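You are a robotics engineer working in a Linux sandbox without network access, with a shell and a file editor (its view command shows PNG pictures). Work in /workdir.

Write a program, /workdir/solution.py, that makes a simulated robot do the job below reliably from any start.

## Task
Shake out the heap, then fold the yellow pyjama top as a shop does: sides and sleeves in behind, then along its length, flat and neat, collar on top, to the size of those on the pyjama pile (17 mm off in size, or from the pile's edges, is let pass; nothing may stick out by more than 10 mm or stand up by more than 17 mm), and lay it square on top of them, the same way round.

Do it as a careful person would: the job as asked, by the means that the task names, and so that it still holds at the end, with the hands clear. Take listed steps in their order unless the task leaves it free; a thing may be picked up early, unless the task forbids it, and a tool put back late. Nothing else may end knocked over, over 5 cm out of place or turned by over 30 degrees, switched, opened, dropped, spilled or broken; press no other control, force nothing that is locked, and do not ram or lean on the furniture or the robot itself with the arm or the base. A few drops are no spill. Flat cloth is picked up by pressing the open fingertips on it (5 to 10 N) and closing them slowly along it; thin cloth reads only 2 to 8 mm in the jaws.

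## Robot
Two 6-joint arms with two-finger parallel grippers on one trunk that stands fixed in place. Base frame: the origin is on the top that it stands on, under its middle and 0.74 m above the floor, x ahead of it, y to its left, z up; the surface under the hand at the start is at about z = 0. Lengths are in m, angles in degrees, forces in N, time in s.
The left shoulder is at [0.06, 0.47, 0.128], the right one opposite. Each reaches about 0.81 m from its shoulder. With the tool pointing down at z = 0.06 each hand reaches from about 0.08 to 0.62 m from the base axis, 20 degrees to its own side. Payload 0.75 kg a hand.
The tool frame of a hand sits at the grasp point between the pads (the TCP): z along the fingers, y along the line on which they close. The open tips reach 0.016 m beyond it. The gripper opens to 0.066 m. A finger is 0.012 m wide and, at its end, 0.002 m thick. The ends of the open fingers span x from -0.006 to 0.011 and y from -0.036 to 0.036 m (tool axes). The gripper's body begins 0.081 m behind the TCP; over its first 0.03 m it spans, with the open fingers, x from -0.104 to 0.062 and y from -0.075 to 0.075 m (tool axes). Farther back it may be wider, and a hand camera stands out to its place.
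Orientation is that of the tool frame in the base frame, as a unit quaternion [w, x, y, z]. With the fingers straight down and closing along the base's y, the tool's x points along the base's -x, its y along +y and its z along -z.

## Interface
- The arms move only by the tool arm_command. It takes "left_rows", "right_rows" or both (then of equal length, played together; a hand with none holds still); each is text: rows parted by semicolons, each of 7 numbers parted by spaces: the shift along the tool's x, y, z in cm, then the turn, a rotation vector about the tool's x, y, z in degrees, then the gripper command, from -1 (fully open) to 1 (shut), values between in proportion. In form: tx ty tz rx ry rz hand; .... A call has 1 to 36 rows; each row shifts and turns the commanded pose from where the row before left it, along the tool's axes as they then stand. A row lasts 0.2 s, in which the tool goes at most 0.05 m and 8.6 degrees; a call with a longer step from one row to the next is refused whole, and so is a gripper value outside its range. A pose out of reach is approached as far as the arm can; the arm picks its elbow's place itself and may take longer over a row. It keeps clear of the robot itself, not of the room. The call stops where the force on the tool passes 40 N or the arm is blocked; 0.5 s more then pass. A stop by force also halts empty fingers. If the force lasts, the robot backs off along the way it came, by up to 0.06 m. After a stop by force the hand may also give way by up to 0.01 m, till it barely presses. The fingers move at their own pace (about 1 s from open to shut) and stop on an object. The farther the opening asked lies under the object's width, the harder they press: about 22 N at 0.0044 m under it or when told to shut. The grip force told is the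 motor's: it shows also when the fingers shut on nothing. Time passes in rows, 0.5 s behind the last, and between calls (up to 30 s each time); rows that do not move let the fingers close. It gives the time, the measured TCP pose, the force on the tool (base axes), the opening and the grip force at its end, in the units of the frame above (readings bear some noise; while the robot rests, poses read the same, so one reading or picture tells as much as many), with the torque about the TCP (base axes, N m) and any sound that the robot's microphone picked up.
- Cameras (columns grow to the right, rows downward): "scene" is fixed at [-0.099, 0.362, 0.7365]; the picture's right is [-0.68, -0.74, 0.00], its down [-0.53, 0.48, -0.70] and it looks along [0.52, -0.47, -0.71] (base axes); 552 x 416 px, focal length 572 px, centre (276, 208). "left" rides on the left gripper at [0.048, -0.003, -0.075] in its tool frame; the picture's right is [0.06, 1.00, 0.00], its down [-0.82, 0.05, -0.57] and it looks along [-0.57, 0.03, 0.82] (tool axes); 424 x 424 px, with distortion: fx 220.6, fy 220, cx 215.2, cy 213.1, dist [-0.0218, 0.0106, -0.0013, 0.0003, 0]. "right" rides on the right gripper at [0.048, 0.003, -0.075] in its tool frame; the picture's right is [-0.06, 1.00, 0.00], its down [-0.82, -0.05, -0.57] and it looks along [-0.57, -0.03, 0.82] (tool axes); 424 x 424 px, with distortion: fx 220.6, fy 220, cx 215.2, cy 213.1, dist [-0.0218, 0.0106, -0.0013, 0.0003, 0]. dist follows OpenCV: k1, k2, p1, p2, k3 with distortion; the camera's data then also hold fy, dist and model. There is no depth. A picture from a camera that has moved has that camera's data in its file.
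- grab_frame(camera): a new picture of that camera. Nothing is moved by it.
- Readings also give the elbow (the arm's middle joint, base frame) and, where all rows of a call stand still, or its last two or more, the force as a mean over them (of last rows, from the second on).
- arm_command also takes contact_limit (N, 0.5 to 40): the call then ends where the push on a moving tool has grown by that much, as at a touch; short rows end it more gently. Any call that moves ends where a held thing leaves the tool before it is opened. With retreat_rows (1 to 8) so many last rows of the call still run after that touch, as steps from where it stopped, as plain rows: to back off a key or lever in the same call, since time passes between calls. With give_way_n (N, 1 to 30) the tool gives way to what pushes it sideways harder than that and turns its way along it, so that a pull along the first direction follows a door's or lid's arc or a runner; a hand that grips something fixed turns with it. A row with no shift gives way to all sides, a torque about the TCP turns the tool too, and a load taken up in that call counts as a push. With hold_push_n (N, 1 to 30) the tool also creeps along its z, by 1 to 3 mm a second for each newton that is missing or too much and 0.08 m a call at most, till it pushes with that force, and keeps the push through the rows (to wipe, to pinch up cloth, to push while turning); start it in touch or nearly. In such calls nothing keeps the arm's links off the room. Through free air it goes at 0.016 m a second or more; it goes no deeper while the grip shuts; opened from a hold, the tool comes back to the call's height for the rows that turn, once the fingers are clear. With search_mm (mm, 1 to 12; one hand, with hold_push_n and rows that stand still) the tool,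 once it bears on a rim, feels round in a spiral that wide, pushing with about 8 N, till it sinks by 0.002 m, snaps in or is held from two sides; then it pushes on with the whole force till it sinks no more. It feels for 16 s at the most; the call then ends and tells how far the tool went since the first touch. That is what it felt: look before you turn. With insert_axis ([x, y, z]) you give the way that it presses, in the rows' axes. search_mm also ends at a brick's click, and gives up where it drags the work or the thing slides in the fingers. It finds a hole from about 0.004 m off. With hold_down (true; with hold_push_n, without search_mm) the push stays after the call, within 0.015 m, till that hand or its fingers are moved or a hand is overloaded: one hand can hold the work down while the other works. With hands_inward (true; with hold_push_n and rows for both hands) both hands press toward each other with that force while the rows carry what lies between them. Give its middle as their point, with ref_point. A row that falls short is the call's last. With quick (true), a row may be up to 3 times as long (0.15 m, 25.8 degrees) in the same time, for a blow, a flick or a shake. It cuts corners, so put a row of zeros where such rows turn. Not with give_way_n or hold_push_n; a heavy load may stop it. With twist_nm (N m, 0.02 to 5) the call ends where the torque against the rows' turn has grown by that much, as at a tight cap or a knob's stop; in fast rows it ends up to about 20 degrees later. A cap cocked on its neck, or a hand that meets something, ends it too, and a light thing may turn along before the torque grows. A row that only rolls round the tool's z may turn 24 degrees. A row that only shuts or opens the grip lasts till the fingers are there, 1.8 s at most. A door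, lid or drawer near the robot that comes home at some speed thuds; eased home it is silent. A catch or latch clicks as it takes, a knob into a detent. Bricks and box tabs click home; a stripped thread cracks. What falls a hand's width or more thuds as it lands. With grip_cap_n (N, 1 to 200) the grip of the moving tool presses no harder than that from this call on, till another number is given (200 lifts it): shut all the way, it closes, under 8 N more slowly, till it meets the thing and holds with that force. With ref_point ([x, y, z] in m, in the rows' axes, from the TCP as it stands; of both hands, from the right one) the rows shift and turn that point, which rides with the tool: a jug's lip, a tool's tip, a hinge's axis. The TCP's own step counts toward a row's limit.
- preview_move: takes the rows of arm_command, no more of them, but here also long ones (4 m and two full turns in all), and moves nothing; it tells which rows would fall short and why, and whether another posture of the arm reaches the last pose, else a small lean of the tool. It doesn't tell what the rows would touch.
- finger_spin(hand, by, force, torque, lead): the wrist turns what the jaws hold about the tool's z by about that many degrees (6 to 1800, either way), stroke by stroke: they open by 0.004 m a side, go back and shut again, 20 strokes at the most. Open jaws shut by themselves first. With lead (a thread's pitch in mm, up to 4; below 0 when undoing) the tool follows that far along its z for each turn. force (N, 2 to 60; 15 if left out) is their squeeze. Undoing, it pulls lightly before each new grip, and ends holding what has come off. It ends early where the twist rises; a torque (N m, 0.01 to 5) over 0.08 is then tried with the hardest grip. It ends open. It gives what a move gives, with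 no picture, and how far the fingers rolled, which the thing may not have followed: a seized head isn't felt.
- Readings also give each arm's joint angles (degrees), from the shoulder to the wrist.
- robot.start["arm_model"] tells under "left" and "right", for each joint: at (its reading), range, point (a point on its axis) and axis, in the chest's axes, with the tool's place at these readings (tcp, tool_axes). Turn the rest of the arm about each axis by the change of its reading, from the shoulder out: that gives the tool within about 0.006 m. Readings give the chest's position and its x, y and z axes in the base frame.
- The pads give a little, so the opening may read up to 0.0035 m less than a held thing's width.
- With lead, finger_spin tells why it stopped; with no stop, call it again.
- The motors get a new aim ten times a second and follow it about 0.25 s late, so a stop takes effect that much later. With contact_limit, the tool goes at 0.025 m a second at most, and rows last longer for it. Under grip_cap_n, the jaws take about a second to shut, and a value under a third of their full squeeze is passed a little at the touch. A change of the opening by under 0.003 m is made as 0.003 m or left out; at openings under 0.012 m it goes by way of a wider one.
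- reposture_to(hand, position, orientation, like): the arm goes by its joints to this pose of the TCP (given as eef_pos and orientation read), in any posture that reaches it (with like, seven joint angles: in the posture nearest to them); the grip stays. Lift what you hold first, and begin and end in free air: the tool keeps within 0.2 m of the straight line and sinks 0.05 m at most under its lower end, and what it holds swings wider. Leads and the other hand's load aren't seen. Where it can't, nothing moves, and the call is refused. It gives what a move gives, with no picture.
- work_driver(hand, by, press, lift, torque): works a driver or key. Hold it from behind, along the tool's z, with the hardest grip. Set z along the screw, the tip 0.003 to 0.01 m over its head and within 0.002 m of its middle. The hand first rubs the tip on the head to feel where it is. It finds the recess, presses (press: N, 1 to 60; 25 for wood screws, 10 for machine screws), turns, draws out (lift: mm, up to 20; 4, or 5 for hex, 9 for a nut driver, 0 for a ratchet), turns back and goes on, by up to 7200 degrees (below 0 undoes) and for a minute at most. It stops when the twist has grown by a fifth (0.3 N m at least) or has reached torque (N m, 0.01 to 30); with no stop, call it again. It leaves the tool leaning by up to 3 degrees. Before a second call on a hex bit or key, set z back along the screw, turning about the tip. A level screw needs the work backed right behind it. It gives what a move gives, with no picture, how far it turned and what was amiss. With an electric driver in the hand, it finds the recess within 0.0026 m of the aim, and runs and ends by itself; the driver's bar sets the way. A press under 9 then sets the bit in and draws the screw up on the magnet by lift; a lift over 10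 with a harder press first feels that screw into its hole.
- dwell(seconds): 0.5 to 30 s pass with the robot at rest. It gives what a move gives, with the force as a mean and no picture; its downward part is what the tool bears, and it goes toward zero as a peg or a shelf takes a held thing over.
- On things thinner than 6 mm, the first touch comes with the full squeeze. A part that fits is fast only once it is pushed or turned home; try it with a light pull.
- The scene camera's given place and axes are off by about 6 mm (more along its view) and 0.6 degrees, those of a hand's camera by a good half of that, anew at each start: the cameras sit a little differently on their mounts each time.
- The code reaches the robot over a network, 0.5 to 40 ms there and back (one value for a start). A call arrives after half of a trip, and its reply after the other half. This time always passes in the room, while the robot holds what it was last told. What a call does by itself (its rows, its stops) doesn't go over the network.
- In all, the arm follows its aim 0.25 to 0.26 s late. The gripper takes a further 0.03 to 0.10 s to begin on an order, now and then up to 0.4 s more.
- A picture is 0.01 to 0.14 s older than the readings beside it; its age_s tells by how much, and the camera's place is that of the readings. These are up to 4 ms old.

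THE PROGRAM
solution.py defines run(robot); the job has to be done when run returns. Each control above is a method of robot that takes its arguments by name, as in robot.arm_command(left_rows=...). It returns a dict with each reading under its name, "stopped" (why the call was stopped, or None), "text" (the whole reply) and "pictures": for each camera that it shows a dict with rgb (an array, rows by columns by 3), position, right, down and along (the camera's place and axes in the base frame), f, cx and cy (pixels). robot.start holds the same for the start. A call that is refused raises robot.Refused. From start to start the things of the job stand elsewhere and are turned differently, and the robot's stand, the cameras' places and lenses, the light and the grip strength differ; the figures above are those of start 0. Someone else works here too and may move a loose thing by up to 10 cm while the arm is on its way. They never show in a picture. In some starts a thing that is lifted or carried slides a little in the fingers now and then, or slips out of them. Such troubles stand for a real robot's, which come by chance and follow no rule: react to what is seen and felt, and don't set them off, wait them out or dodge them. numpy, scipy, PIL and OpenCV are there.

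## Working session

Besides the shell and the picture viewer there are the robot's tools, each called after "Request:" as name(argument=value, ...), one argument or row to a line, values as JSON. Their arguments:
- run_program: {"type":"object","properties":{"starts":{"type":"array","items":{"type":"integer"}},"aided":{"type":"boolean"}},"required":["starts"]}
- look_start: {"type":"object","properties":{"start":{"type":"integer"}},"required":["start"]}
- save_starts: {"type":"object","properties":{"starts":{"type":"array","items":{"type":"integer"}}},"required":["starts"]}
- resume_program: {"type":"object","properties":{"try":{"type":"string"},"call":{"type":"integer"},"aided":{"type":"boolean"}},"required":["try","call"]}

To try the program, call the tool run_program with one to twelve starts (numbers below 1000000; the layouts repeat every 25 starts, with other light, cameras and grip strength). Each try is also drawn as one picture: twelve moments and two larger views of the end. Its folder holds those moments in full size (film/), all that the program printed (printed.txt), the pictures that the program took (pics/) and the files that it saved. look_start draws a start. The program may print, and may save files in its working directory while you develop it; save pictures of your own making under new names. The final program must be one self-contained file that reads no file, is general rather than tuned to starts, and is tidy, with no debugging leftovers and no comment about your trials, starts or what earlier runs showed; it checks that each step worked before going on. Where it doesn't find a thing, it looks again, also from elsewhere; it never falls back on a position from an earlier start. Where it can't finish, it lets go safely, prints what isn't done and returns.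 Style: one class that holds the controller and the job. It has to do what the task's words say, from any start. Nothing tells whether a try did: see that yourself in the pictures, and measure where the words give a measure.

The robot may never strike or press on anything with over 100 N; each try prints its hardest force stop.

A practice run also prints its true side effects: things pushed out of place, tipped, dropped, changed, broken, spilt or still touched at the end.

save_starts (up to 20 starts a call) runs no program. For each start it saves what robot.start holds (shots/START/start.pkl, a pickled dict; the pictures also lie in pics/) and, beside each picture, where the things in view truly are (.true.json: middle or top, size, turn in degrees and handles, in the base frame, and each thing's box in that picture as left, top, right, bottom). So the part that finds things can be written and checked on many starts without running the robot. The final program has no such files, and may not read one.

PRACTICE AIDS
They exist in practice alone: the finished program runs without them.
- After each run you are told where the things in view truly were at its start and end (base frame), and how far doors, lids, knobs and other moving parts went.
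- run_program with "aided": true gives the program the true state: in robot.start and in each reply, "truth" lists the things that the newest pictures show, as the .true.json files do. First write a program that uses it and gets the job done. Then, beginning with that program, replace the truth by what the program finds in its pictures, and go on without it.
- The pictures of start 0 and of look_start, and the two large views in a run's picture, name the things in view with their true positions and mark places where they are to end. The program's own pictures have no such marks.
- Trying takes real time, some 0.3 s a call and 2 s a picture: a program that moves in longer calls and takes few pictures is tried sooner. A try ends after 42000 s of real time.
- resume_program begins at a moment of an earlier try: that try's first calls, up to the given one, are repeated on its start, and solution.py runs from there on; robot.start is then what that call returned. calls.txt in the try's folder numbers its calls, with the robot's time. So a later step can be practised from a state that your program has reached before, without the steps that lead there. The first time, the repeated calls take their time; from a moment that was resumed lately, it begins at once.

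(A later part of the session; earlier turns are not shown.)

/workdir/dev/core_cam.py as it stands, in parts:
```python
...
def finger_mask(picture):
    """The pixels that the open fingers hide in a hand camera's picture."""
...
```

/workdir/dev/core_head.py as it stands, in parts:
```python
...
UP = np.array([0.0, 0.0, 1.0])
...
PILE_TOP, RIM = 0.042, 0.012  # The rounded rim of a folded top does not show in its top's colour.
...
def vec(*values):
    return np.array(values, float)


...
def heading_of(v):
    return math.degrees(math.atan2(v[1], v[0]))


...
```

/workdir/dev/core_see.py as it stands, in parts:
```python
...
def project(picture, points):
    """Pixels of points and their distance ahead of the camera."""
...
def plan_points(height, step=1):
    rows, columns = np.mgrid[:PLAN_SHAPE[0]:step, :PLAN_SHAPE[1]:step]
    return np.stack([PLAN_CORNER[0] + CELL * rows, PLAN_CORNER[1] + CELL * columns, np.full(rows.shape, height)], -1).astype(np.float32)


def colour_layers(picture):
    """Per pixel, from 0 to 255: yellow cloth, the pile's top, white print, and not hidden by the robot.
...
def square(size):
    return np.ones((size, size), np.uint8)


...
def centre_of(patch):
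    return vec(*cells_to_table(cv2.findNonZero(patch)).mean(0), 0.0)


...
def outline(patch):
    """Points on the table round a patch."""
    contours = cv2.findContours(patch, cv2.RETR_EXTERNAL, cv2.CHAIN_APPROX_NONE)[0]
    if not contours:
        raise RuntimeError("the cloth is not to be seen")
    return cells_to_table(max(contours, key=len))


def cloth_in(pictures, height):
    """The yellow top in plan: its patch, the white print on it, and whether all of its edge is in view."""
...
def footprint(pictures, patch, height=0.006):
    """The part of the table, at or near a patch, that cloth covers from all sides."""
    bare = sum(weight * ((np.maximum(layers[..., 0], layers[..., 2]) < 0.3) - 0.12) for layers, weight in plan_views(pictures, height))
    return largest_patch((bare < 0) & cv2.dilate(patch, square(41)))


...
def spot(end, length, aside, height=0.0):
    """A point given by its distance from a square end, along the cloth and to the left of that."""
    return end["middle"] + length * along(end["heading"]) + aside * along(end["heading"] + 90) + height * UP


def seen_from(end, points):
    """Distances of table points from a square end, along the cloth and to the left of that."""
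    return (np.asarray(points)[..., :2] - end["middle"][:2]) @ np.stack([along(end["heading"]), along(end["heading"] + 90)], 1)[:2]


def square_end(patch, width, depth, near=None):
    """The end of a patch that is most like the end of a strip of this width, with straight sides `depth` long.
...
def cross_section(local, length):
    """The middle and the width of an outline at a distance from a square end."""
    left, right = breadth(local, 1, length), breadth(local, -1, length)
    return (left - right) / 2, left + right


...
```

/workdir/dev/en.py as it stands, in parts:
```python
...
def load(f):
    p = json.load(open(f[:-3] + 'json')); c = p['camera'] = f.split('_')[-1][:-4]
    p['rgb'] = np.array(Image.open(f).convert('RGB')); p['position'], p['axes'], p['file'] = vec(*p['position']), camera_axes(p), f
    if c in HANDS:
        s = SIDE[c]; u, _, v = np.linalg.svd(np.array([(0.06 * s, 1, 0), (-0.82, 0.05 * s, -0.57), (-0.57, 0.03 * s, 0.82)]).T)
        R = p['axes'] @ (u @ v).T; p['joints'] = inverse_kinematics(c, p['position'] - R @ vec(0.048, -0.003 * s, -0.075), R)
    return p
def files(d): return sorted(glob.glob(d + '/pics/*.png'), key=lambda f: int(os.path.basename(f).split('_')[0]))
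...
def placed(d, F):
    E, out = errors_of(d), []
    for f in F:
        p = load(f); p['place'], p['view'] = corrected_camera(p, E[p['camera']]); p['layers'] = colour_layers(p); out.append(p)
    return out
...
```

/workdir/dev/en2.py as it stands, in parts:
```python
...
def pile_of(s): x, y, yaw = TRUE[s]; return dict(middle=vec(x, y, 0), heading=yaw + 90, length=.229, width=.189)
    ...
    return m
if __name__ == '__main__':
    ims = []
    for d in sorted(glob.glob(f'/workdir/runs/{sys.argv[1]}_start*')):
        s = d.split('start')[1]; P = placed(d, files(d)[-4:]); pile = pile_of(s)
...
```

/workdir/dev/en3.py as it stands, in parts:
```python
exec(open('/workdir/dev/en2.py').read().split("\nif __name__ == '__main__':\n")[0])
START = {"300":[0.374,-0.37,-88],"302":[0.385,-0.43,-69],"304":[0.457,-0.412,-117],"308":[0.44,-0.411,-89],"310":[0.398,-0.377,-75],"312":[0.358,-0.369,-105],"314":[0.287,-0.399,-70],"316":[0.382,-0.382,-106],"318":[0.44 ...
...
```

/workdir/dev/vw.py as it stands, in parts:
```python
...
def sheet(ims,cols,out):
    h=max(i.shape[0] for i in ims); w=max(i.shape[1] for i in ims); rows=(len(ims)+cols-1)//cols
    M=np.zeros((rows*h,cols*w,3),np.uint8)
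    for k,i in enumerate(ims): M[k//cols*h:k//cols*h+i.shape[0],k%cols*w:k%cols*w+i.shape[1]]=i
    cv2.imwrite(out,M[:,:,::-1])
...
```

View /workdir/pics/v.png

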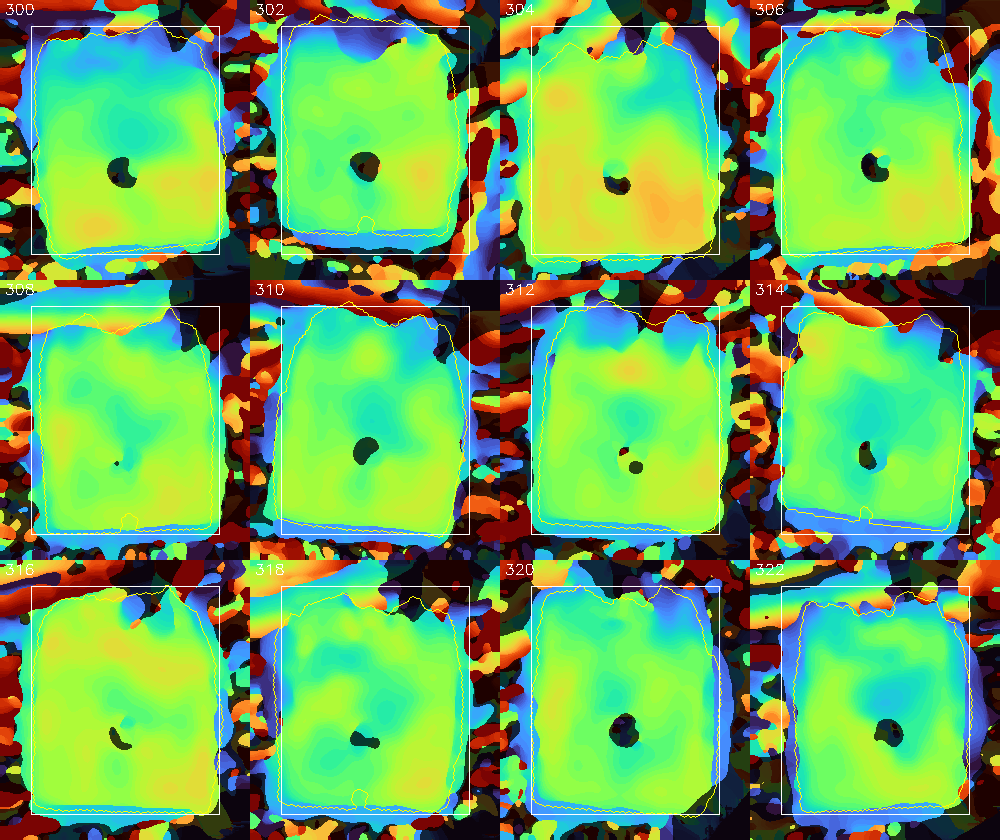

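```bash
cd /workdir; cat > /tmp/z.py <<'E'
exec(open('/workdir/dev/en2.py').read().split("\nif __name__ == '__main__':\n")[0])
ims=[]
for s in sys.argv[1].split(','):
    d=f'/workdir/runs/035_start{s}'; F=files(d); O=placed(d,F[-8:-4]); B=placed(d,F[-4:])
    c = cloth_in(O, PILE_TOP + 0.01); m=centre_of(c['patch'])+0.05*UP
    for p,mid in ((O[0],m),(O[2],m),(B[2],pile_of(s)['middle']+0.05*UP)):
        u,v=project(p,mid)[0]; M=np.array([[1.75,0,215-1.75*u],[0,1.75,215-1.75*v]])
        im=cv2.warpAffine(p['rgb'],M,(430,430),flags=cv2.INTER_CUBIC); cv2.putText(im,s,(4,14),0,0.5,(255,255,255),1); ims.append(im)
vw.sheet(ims,3,'/workdir/pics/v.png')
E
python3 /tmp/z.py 320,322,310; grep -n -i "stop\|force" runs/035_start322/calls.txt | head; sed -n 1,3p runs/035_start322/calls.txt
```

```text
1 2.1 s arm_command
2 4.3 s arm_command
3 5.3 s dwell
```

View /workdir/pics/v.png

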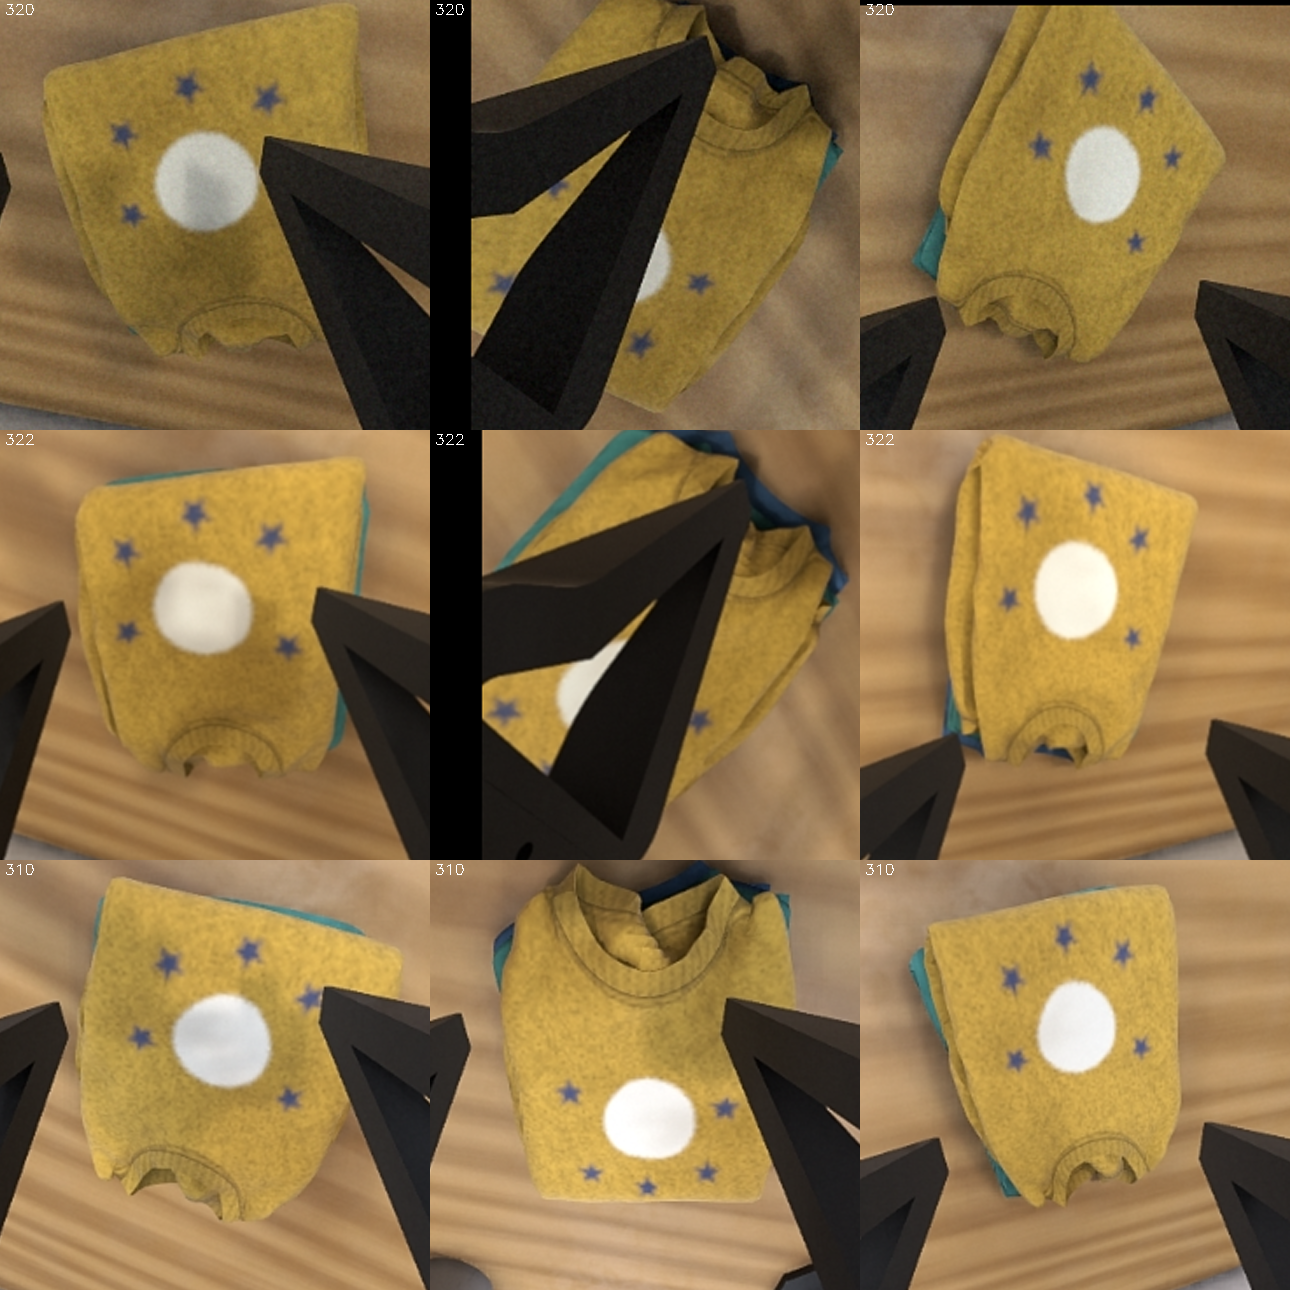

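```bash
cd /workdir; sed -n 1,30p dev/mv.py | cut -c1-200; cat > dev/sp.py <<'E'
"""collect the overhead views of accepted end states"""
exec(open('/workdir/dev/en2.py').read().split("\nif __name__ == '__main__':\n")[0])
out = {}
for d in sorted(glob.glob('/workdir/runs/03[2-5]_start*')):
    s = d.split('start')[1]
    if os.path.exists(d + '/log.txt'):
        T = open(d + '/log.txt').read()
        if 'GOOD' not in T: continue
        k = int([l for l in T.split('GOOD')[0].split('\n') if 'KEEP' in l and ' laid ' in l][-1].split('KEEP ')[1].split()[0])
        K = pickle.load(open(f'{d}/k{k:03d}_laid.pkl', 'rb')); O, pile = K['pics'], K['pile']
        for p in O: p['layers'] = colour_layers(p)
    else:
        O = placed(d, files(d)[-8:-4]); c = cloth_in(O, PILE_TOP + 0.01); e = square_end(c['patch'], .189, .15, heading_of(centre_of(c['patch']) - centre_of(c['white'])))
        pile = dict(middle=spot(e, e['length'] / 2, 0), heading=e['heading'], length=.229, width=.189)
        corners = vec(-1, 1, 1, 1, 1, -1, -1, -1).reshape(4, 2) * (pile["length"] / 2, pile["width"] / 2); cells = seen_from(pile, plan_points(0.0)) / np.abs(corners[0])
        for p, a, b in zip(O, corners, np.roll(corners, 1, axis=0)): p["trust"] = 1 + 30 * (cells @ np.sign((a + b).round(6)) >= np.abs(cells).max(2)).astype(np.uint8)
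    out[s] = O, pile, seen_from(pile, outline(cloth_in(O, PILE_TOP + 0.016)['patch']))
pickle.dump(out, open('/tmp/sp.pkl', 'wb')); print(len(out))
E
python3 dev/sp.py; cat > dev/sp2.py <<'E'
exec(open('/workdir/dev/en2.py').read().split("\nif __name__ == '__main__':\n")[0])
D = pickle.load(open('/tmp/sp.pkl', 'rb')); ims = []
for s, (O, pile, local) in list(D.items())[int(sys.argv[1]):int(sys.argv[2])]:
    two = []
    for side, p in ((1, O[0]), (-1, O[2])):
        X, Y = np.meshgrid(np.arange(.11, -.125, -.0008), np.arange(.115, .05, -.000625)[::side] * side, indexing='ij')
        im = cv2.remap(p['rgb'], project(p, spot(pile, X[..., None], Y[..., None], .056))[0], None, cv2.INTER_CUBIC)
        im = np.clip((im.astype('f4') / np.median(im[..., 0][im[..., 0] > 70]) - 0.25) * 260, 0, 255).astype('u1'); im[-6:, ::16] = 255
        two += [im, np.zeros((len(im), 2, 3), 'u1')]
    im = np.hstack(two); cv2.putText(im, s, (85, 14), 0, 0.5, (255, 255, 255), 1); ims.append(im)
    print(s, [(1000 * (seen_from(pile, O[k]['place']) - (0, sd * .0945))).round() for k, sd in ((0, 1), (2, -1))], end='; ')
vw.sheet(ims, 6, '/workdir/pics/v.png')
E
python3 dev/sp2.py 16 40
```

```text
"""mv.py run tags [starts] [cols] [up]: mosaics of surveys"""
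exec(open('/workdir/dev/tl.py').read())
def load_keep(f):
    d=vw.load(f)
    for p in d['pics']: place(p,d['errors'])
    return d
def mos(f,box=(0.04,0.64,-0.28,0.36),up=1.4,h=0.004,mark=True):
    h={"laid":0.06,"final":0.06,"pile":0.04,"pack":0.02,"strip":0.012}.get(os.path.basename(f)[5:-4],h)
    d=load_keep(f); im=mosaic([p for p in d['pics'] if p['camera']!='scene'],h,up,box,power=5); t=d['truth']
    im=vw.grid(im,*box,CELL/up,0.1)
    if t and mark:
        for p,c in zip(t['own_corners']+[t['neck']],[(255,0,0),(255,0,255),(0,0,255),(0,255,255),(0,255,0)]): cv2.circle(im,px(p,box,up),3,c,1)
    cv2.putText(im,f.split('/')[-2].split('start')[1]+' '+os.path.basename(f)[:-4]+(' z%.3f'%t['top_z'] if t else ''),(40,14),0,0.5,(255,255,255),1)
    return im
def files(run,tags,starts=None):
    ds=sorted(glob.glob(f'/workdir/runs/{run}_start*'),key=lambda d:int(d.split('start')[1]))
    return [f for d in ds if not starts or d.split('start')[1] in starts for f in sorted(glob.glob(d+'/k*.pkl')) if os.path.basename(f)[5:-4] in tags]
if __name__=='__main__':
    a=sys.argv; starts=a[3].split(',') if len(a)>3 and a[3]!='all' else None
    box=eval(a[6]) if len(a)>6 else (0.04,0.64,-0.28,0.36)
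    vw.sheet([mos(f,box,up=float(a[5]) if len(a)>5 else 1.4) for f in files(a[1],a[2].split(','),starts)],int(a[4]) if len(a)>4 else 4,'/workdir/pics/v.png')
40
218 [array([-104.,  -91.]), array([114.,  93.])]; 221 [array([-111.,  -94.]), array([122.,  97.])]; 222 [array([-110.,  -94.]), array([111.,  94.])]; 225 [array([-114.,  -87.]), array([121.,  93.])]; 228 [array([-112.,  -91.]), array([113.,  96.])]; 232 [array([-111.,  -88.]), array([115., 101.])]; 234 [array([-111.,  -95.]), array([115.,  96.])]; 237 [array([-112.,  -87.]), array([120.,  93.])]; 239 [array([-111.,  -98.]), array([111.,  98.])]; 242 [array([-107.,  -91.]), array([119., 103.])]; 244 [array([-106.,  -89.]), array([113.,  92.])]; 249 [array([-111.,  -88.]), array([120.,  94.])]; 300 [array([-101.,  -81.]), array([120.,  95.])]; 302 [array([-115.,  -93.]), array([103.,  99.])]; 304 [array([-102.,  -91.]), array([119.,  81.])]; 306 [array([-108.,  -88.]), array([116.,  90.])]; 308 [array([-109.,  -83.]), array([104.,  90.])]; 310 [array([-116., -104.]), array([107., 102.])]; 312 [array([-118.,  -90.]), array([106.,  99.])]; 314 [array([-126., -110.]), array([100., 107.])]; 316 [array([-112.,  -93.]), array([107.,  98.])]; 318 [array([-109., -106.]), array([111.,  91.])]; 320 [array([-104.,  -92.]), array([113.,  99.])]; 322 [array([-100.,  -81.]), array([120., 101.])]; 
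```

View /workdir/pics/v.png

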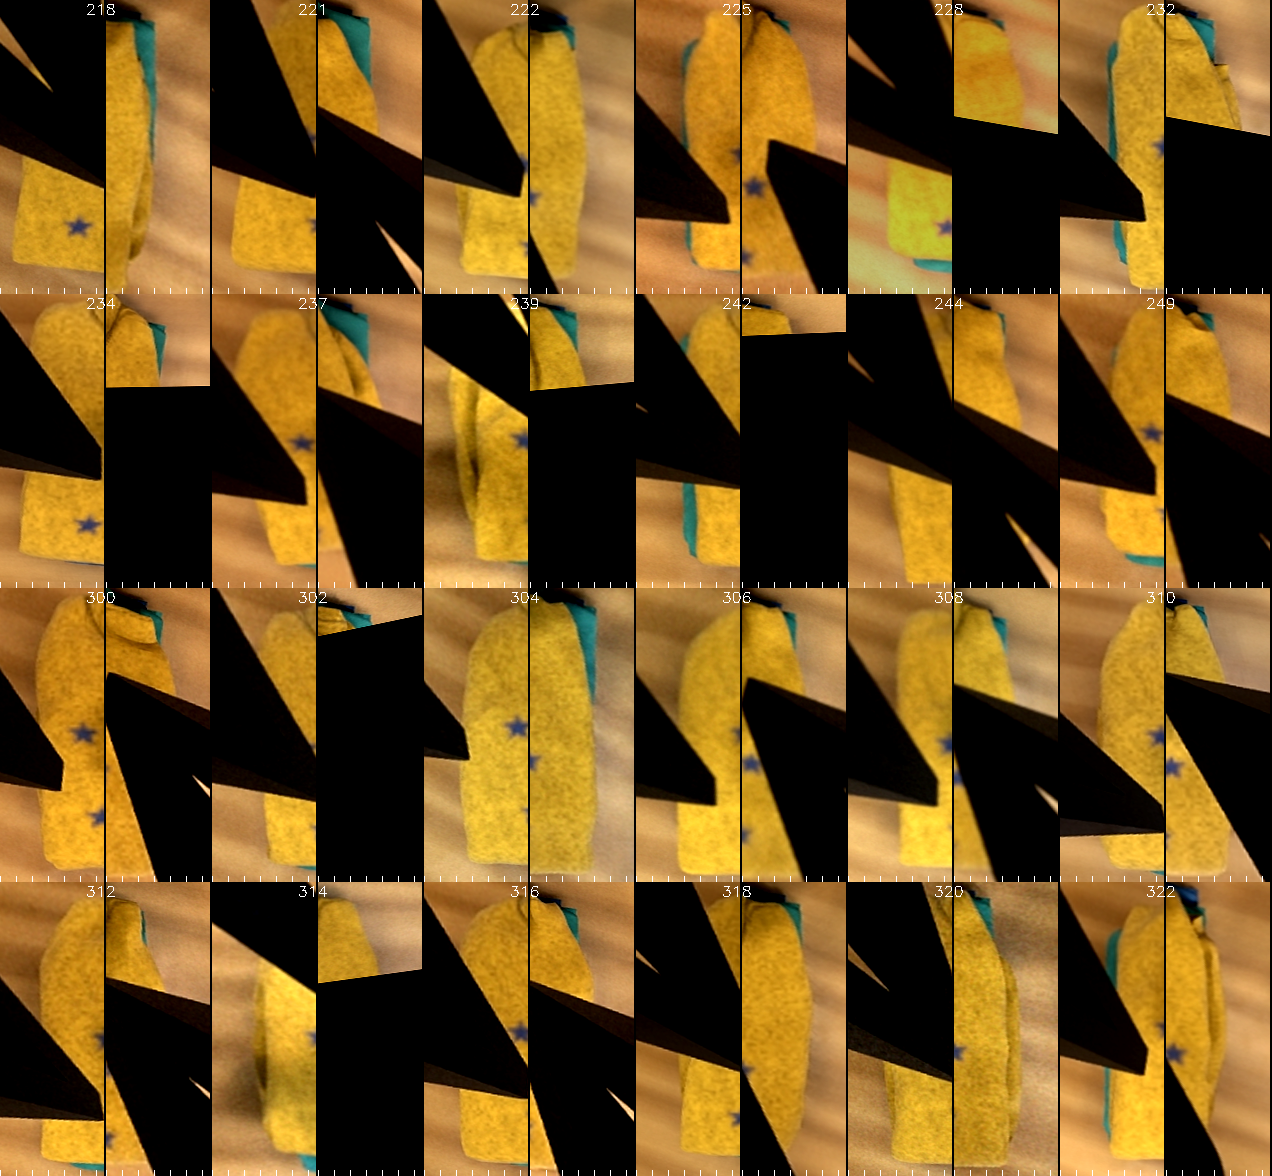

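```bash
cd /workdir; sed -i 's/((1, O\[0\]), (-1, O\[2\]))/((1, O[1]), (-1, O[3]))/; s/((0, 1), (2, -1))/((1, 1), (3, -1))/; s/\.round() for k/[1].round().item() for k/' dev/sp2.py; python3 dev/sp2.py 16 40
```

```text
218 [-4.0, 1.0]; 221 [-6.0, 2.0]; 222 [-6.0, 5.0]; 225 [-7.0, 10.0]; 228 [-1.0, 4.0]; 232 [-3.0, 8.0]; 234 [0.0, 8.0]; 237 [-6.0, 8.0]; 239 [-3.0, 2.0]; 242 [5.0, 10.0]; 244 [-3.0, 4.0]; 249 [-10.0, 6.0]; 300 [4.0, 5.0]; 302 [-8.0, 7.0]; 304 [-11.0, -7.0]; 306 [-2.0, 2.0]; 308 [-2.0, 9.0]; 310 [-5.0, 4.0]; 312 [1.0, 14.0]; 314 [-8.0, 1.0]; 316 [-1.0, 6.0]; 318 [-10.0, -3.0]; 320 [-2.0, 4.0]; 322 [4.0, 14.0]; 
```

View /workdir/pics/v.png

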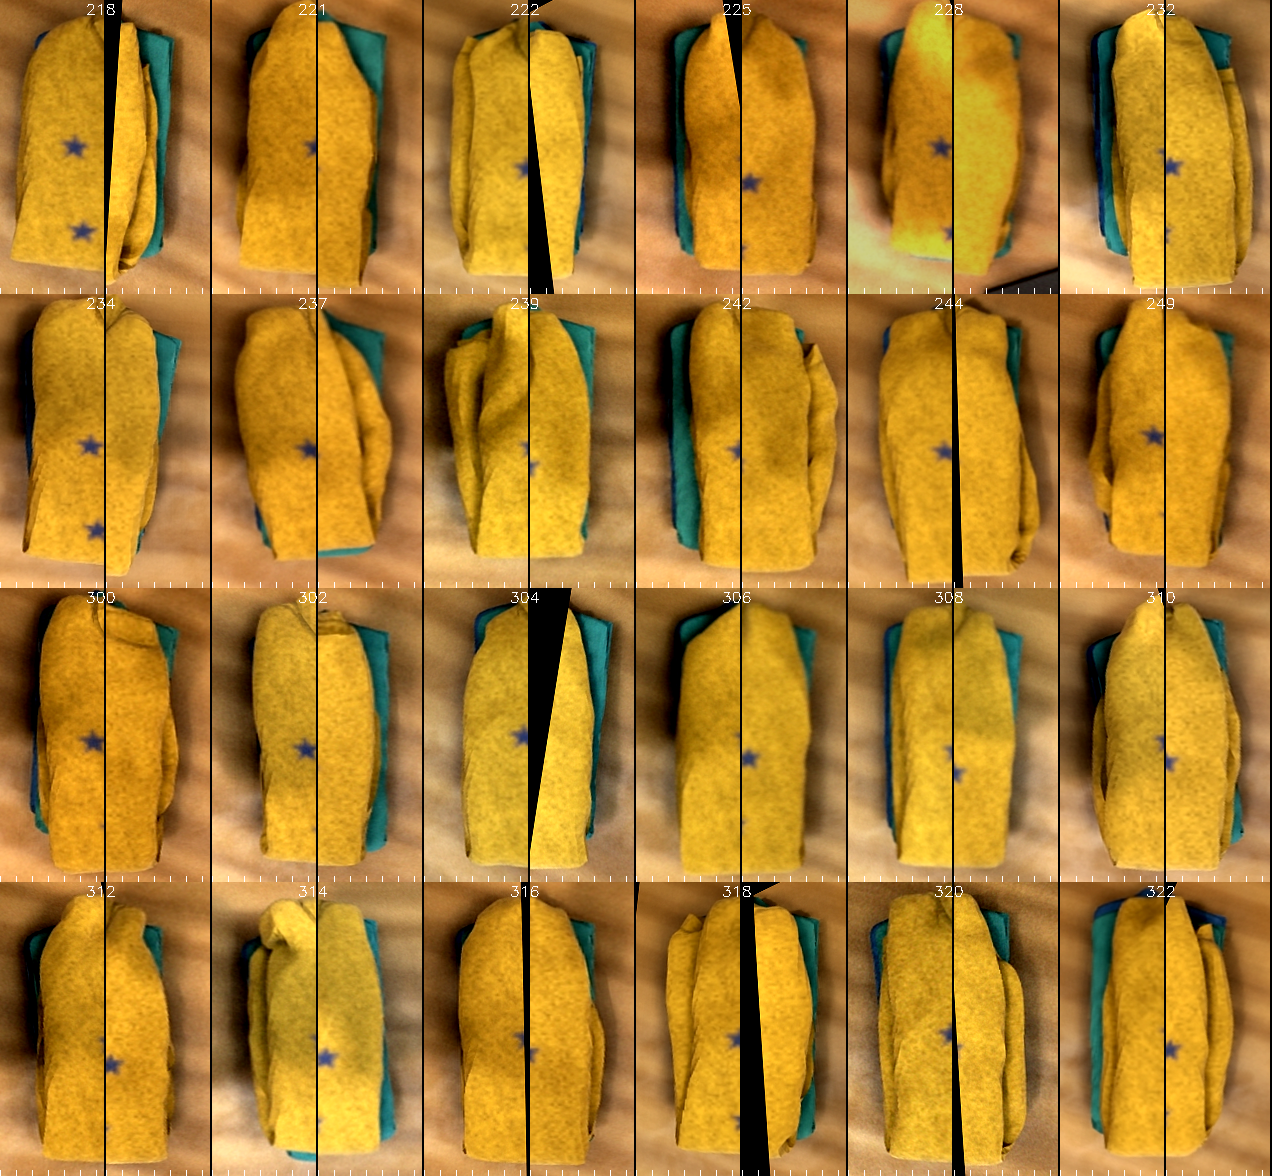

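```bash
cd /workdir
cat > dev/sq2.py <<'E'
"""strip and pack profiles of the accepted attempts"""
exec(open('/workdir/dev/en2.py').read().split("\nif __name__ == '__main__':\n")[0])
def keep(f):
    K = pickle.load(open(f, 'rb'))
    for p in K['pics']: p['layers'] = colour_layers(p)
    return K
def top_view(P, frame, box, z, cell=.0012, sig=.08):
    X, Y = np.meshgrid(np.arange(box[1], box[0], -cell), np.arange(box[3], box[2], -cell), indexing='ij'); pts = spot(frame, X[..., None], Y[..., None], z); tot = acc = 0
    for p in P:
        px = project(p, pts)[0]
        w = cv2.remap(1 - cv2.dilate(finger_mask(p), square(15)).astype('f4'), px, None, cv2.INTER_LINEAR) * cv2.remap(p['layers'][..., 3].astype('f4') / 255, px, None, cv2.INTER_LINEAR) ** 4
        w = w * np.exp(-((pts - p['place'])[..., :2] ** 2).sum(2) / sig ** 2) + 1e-14 * w
        acc = acc + w[..., None] * cv2.remap(p['rgb'], px, None, cv2.INTER_CUBIC); tot = tot + w
    im = acc / (tot[..., None] + 1e-30)
    return np.clip((im / np.median(im[..., 0]) - 0.25) * 260, 0, 255).astype('u1')
if __name__ == '__main__':
  ims, W = [], []
  for d in sorted(glob.glob('/workdir/runs/03[34]_start*')):
    s = d.split('start')[1]; S = sorted(glob.glob(d + '/k*_strip.pkl'))
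    if not S: continue
    P = keep(S[-2])['pics'] + keep(S[-1])['pics']; patch = cloth_in(P[:6], .009)['patch']; strip = square_end(patch, .189, .3, 180)
    local = seen_from(strip, outline(footprint(P, patch, .006)))
    c = np.array([cross_section(local, at) for at in np.arange(.02, .39, .04)]) * 1000; W.append(c[:, 1])
    print(s, 'w', *('%3d' % x for x in c[:, 1]), ' mid', *('%3d' % x for x in c[:, 0]))
    if s in sys.argv[1].split(','):
        im = top_view(P, strip, (-.01, .45, -.125, .125), .009); cv2.putText(im, s, (4, 14), 0, 0.5, (255, 255, 255), 1)
        pk = top_view(keep(sorted(glob.glob(d + '/k*_pack.pkl'))[-1])['pics'], strip, (.16, .45, -.125, .125), .016)
        L = [keep(f) for f in sorted(glob.glob(d + '/k*_laid.pkl'))[:2]]
        ims.append(np.vstack([im, pk] + [top_view(K['pics'], K['pile'], (-.15, .12, -.125, .125), .056, sig=.05)[:, ::-1] for K in L]))
  print('mean', np.mean(W, 0).round(), 'sd', np.std(W, 0).round())
  vw.sheet(ims, 7, '/workdir/pics/v.png')
E
python3 dev/sq2.py 222,232,237,239,242,221,225
```

```text
202 w 158 160 164 162 158 160 162 164 170 170  mid   3   0   0   1   4   3   2   0  -2  -4
204 w 160 160 162 162 166 166 164 168 172 174  mid  -1  -1  -1   0   0   0   1   0  -1  -3
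205 w 146 146 152 162 160 164 158 160 162 162  mid  -4  -2   0   0   1   0   0  -1  -1  -3
208 w 148 154 158 160 162 164 164 166 168 160  mid  -4  -2   0   0   0   0   0   0   0   0
209 w 152 152 156 152 154 156 156 158 160 165  mid  -2  -1   0   1   1   0   0  -1  -3  -2
211 w 128 140 146 152 156 156 150 156 164 166  mid   1  -1   0   0  -1   0   1   0  -1  -4
213 w 164 168 166 165 162 166 164 166 168 168  mid  -1  -1   0   1   2   0   0  -1  -4  -8
215 w 165 168 165 167 169 166 164 161 162 167  mid   0   0  -2   0   0   0   0  -1  -5  -4
218 w 166 166 164 164 164 166 164 164 166 162  mid  -2   0   0   0   1   0   0   0   0  -2
221 w 156 162 164 166 168 168 164 166 168 166  mid   0   0   1   1   0   0   0   0  -2  -1
222 w 160 162 160 160 162 160 160 158 156 158  mid  -1  -1   1   2   0   1  -1  -2  -4  -7
225 w 152 158 164 164 166 164 164 164 168 170  mid  -5  -2   0   0   0   1   0  -2  -3  -2
226 w 148 148 150 162 164 166 164 164 168 168  mid   3   3   1   1   0   0   0  -2  -4  -6
228 w 160 160 154 154 162 140 162 162 154 154  mid  -3  -1   1   3   1 -11   0  -2   0  -2
231 w 170 172 172 172 170 168 166 166 166 168  mid  -1  -1   0   0   0   0   1  -1  -5  -7
232 w 164 168 168 166 164 164 160 160 164 160  mid   0   0  -1   0   0   0   0  -1  -4  -6
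234 w 152 150 152 160 162 160 158 160 160 160  mid   0  -1  -1   0   0   0   0  -1  -1  -4
235 w 170 170 164 164 168 166 166 170 162 164  mid   0   0  -1   1   1   0   0   0  -2  -4
237 w 146 152 158 164 164 162 160 162 162 164  mid  -1   0  -1   0  -1  -1   1  -1  -2  -3
239 w 162 164 164 168 164 164 164 166 168 168  mid   0   0   0   0   1   1   0   0  -2  -4
242 w 152 154 154 158 156 152 152 158 162 166  mid  -1  -1   0   1   1   0   0  -3  -6  -9
244 w 172 172 170 172 170 166 162 166 166 166  mid   0   0   0   0   1   2   2  -2  -3  -6
249 w 160 160 160 158 152 156 158 162 164 170  mid   0  -1   0   2   4   1   0  -3  -6 -12
mean [157. 160. 161. 163. 163. 162. 161. 163. 165. 165.] sd [10.  9.  7.  5.  5.  6.  4.  4.  4.  5.]
```

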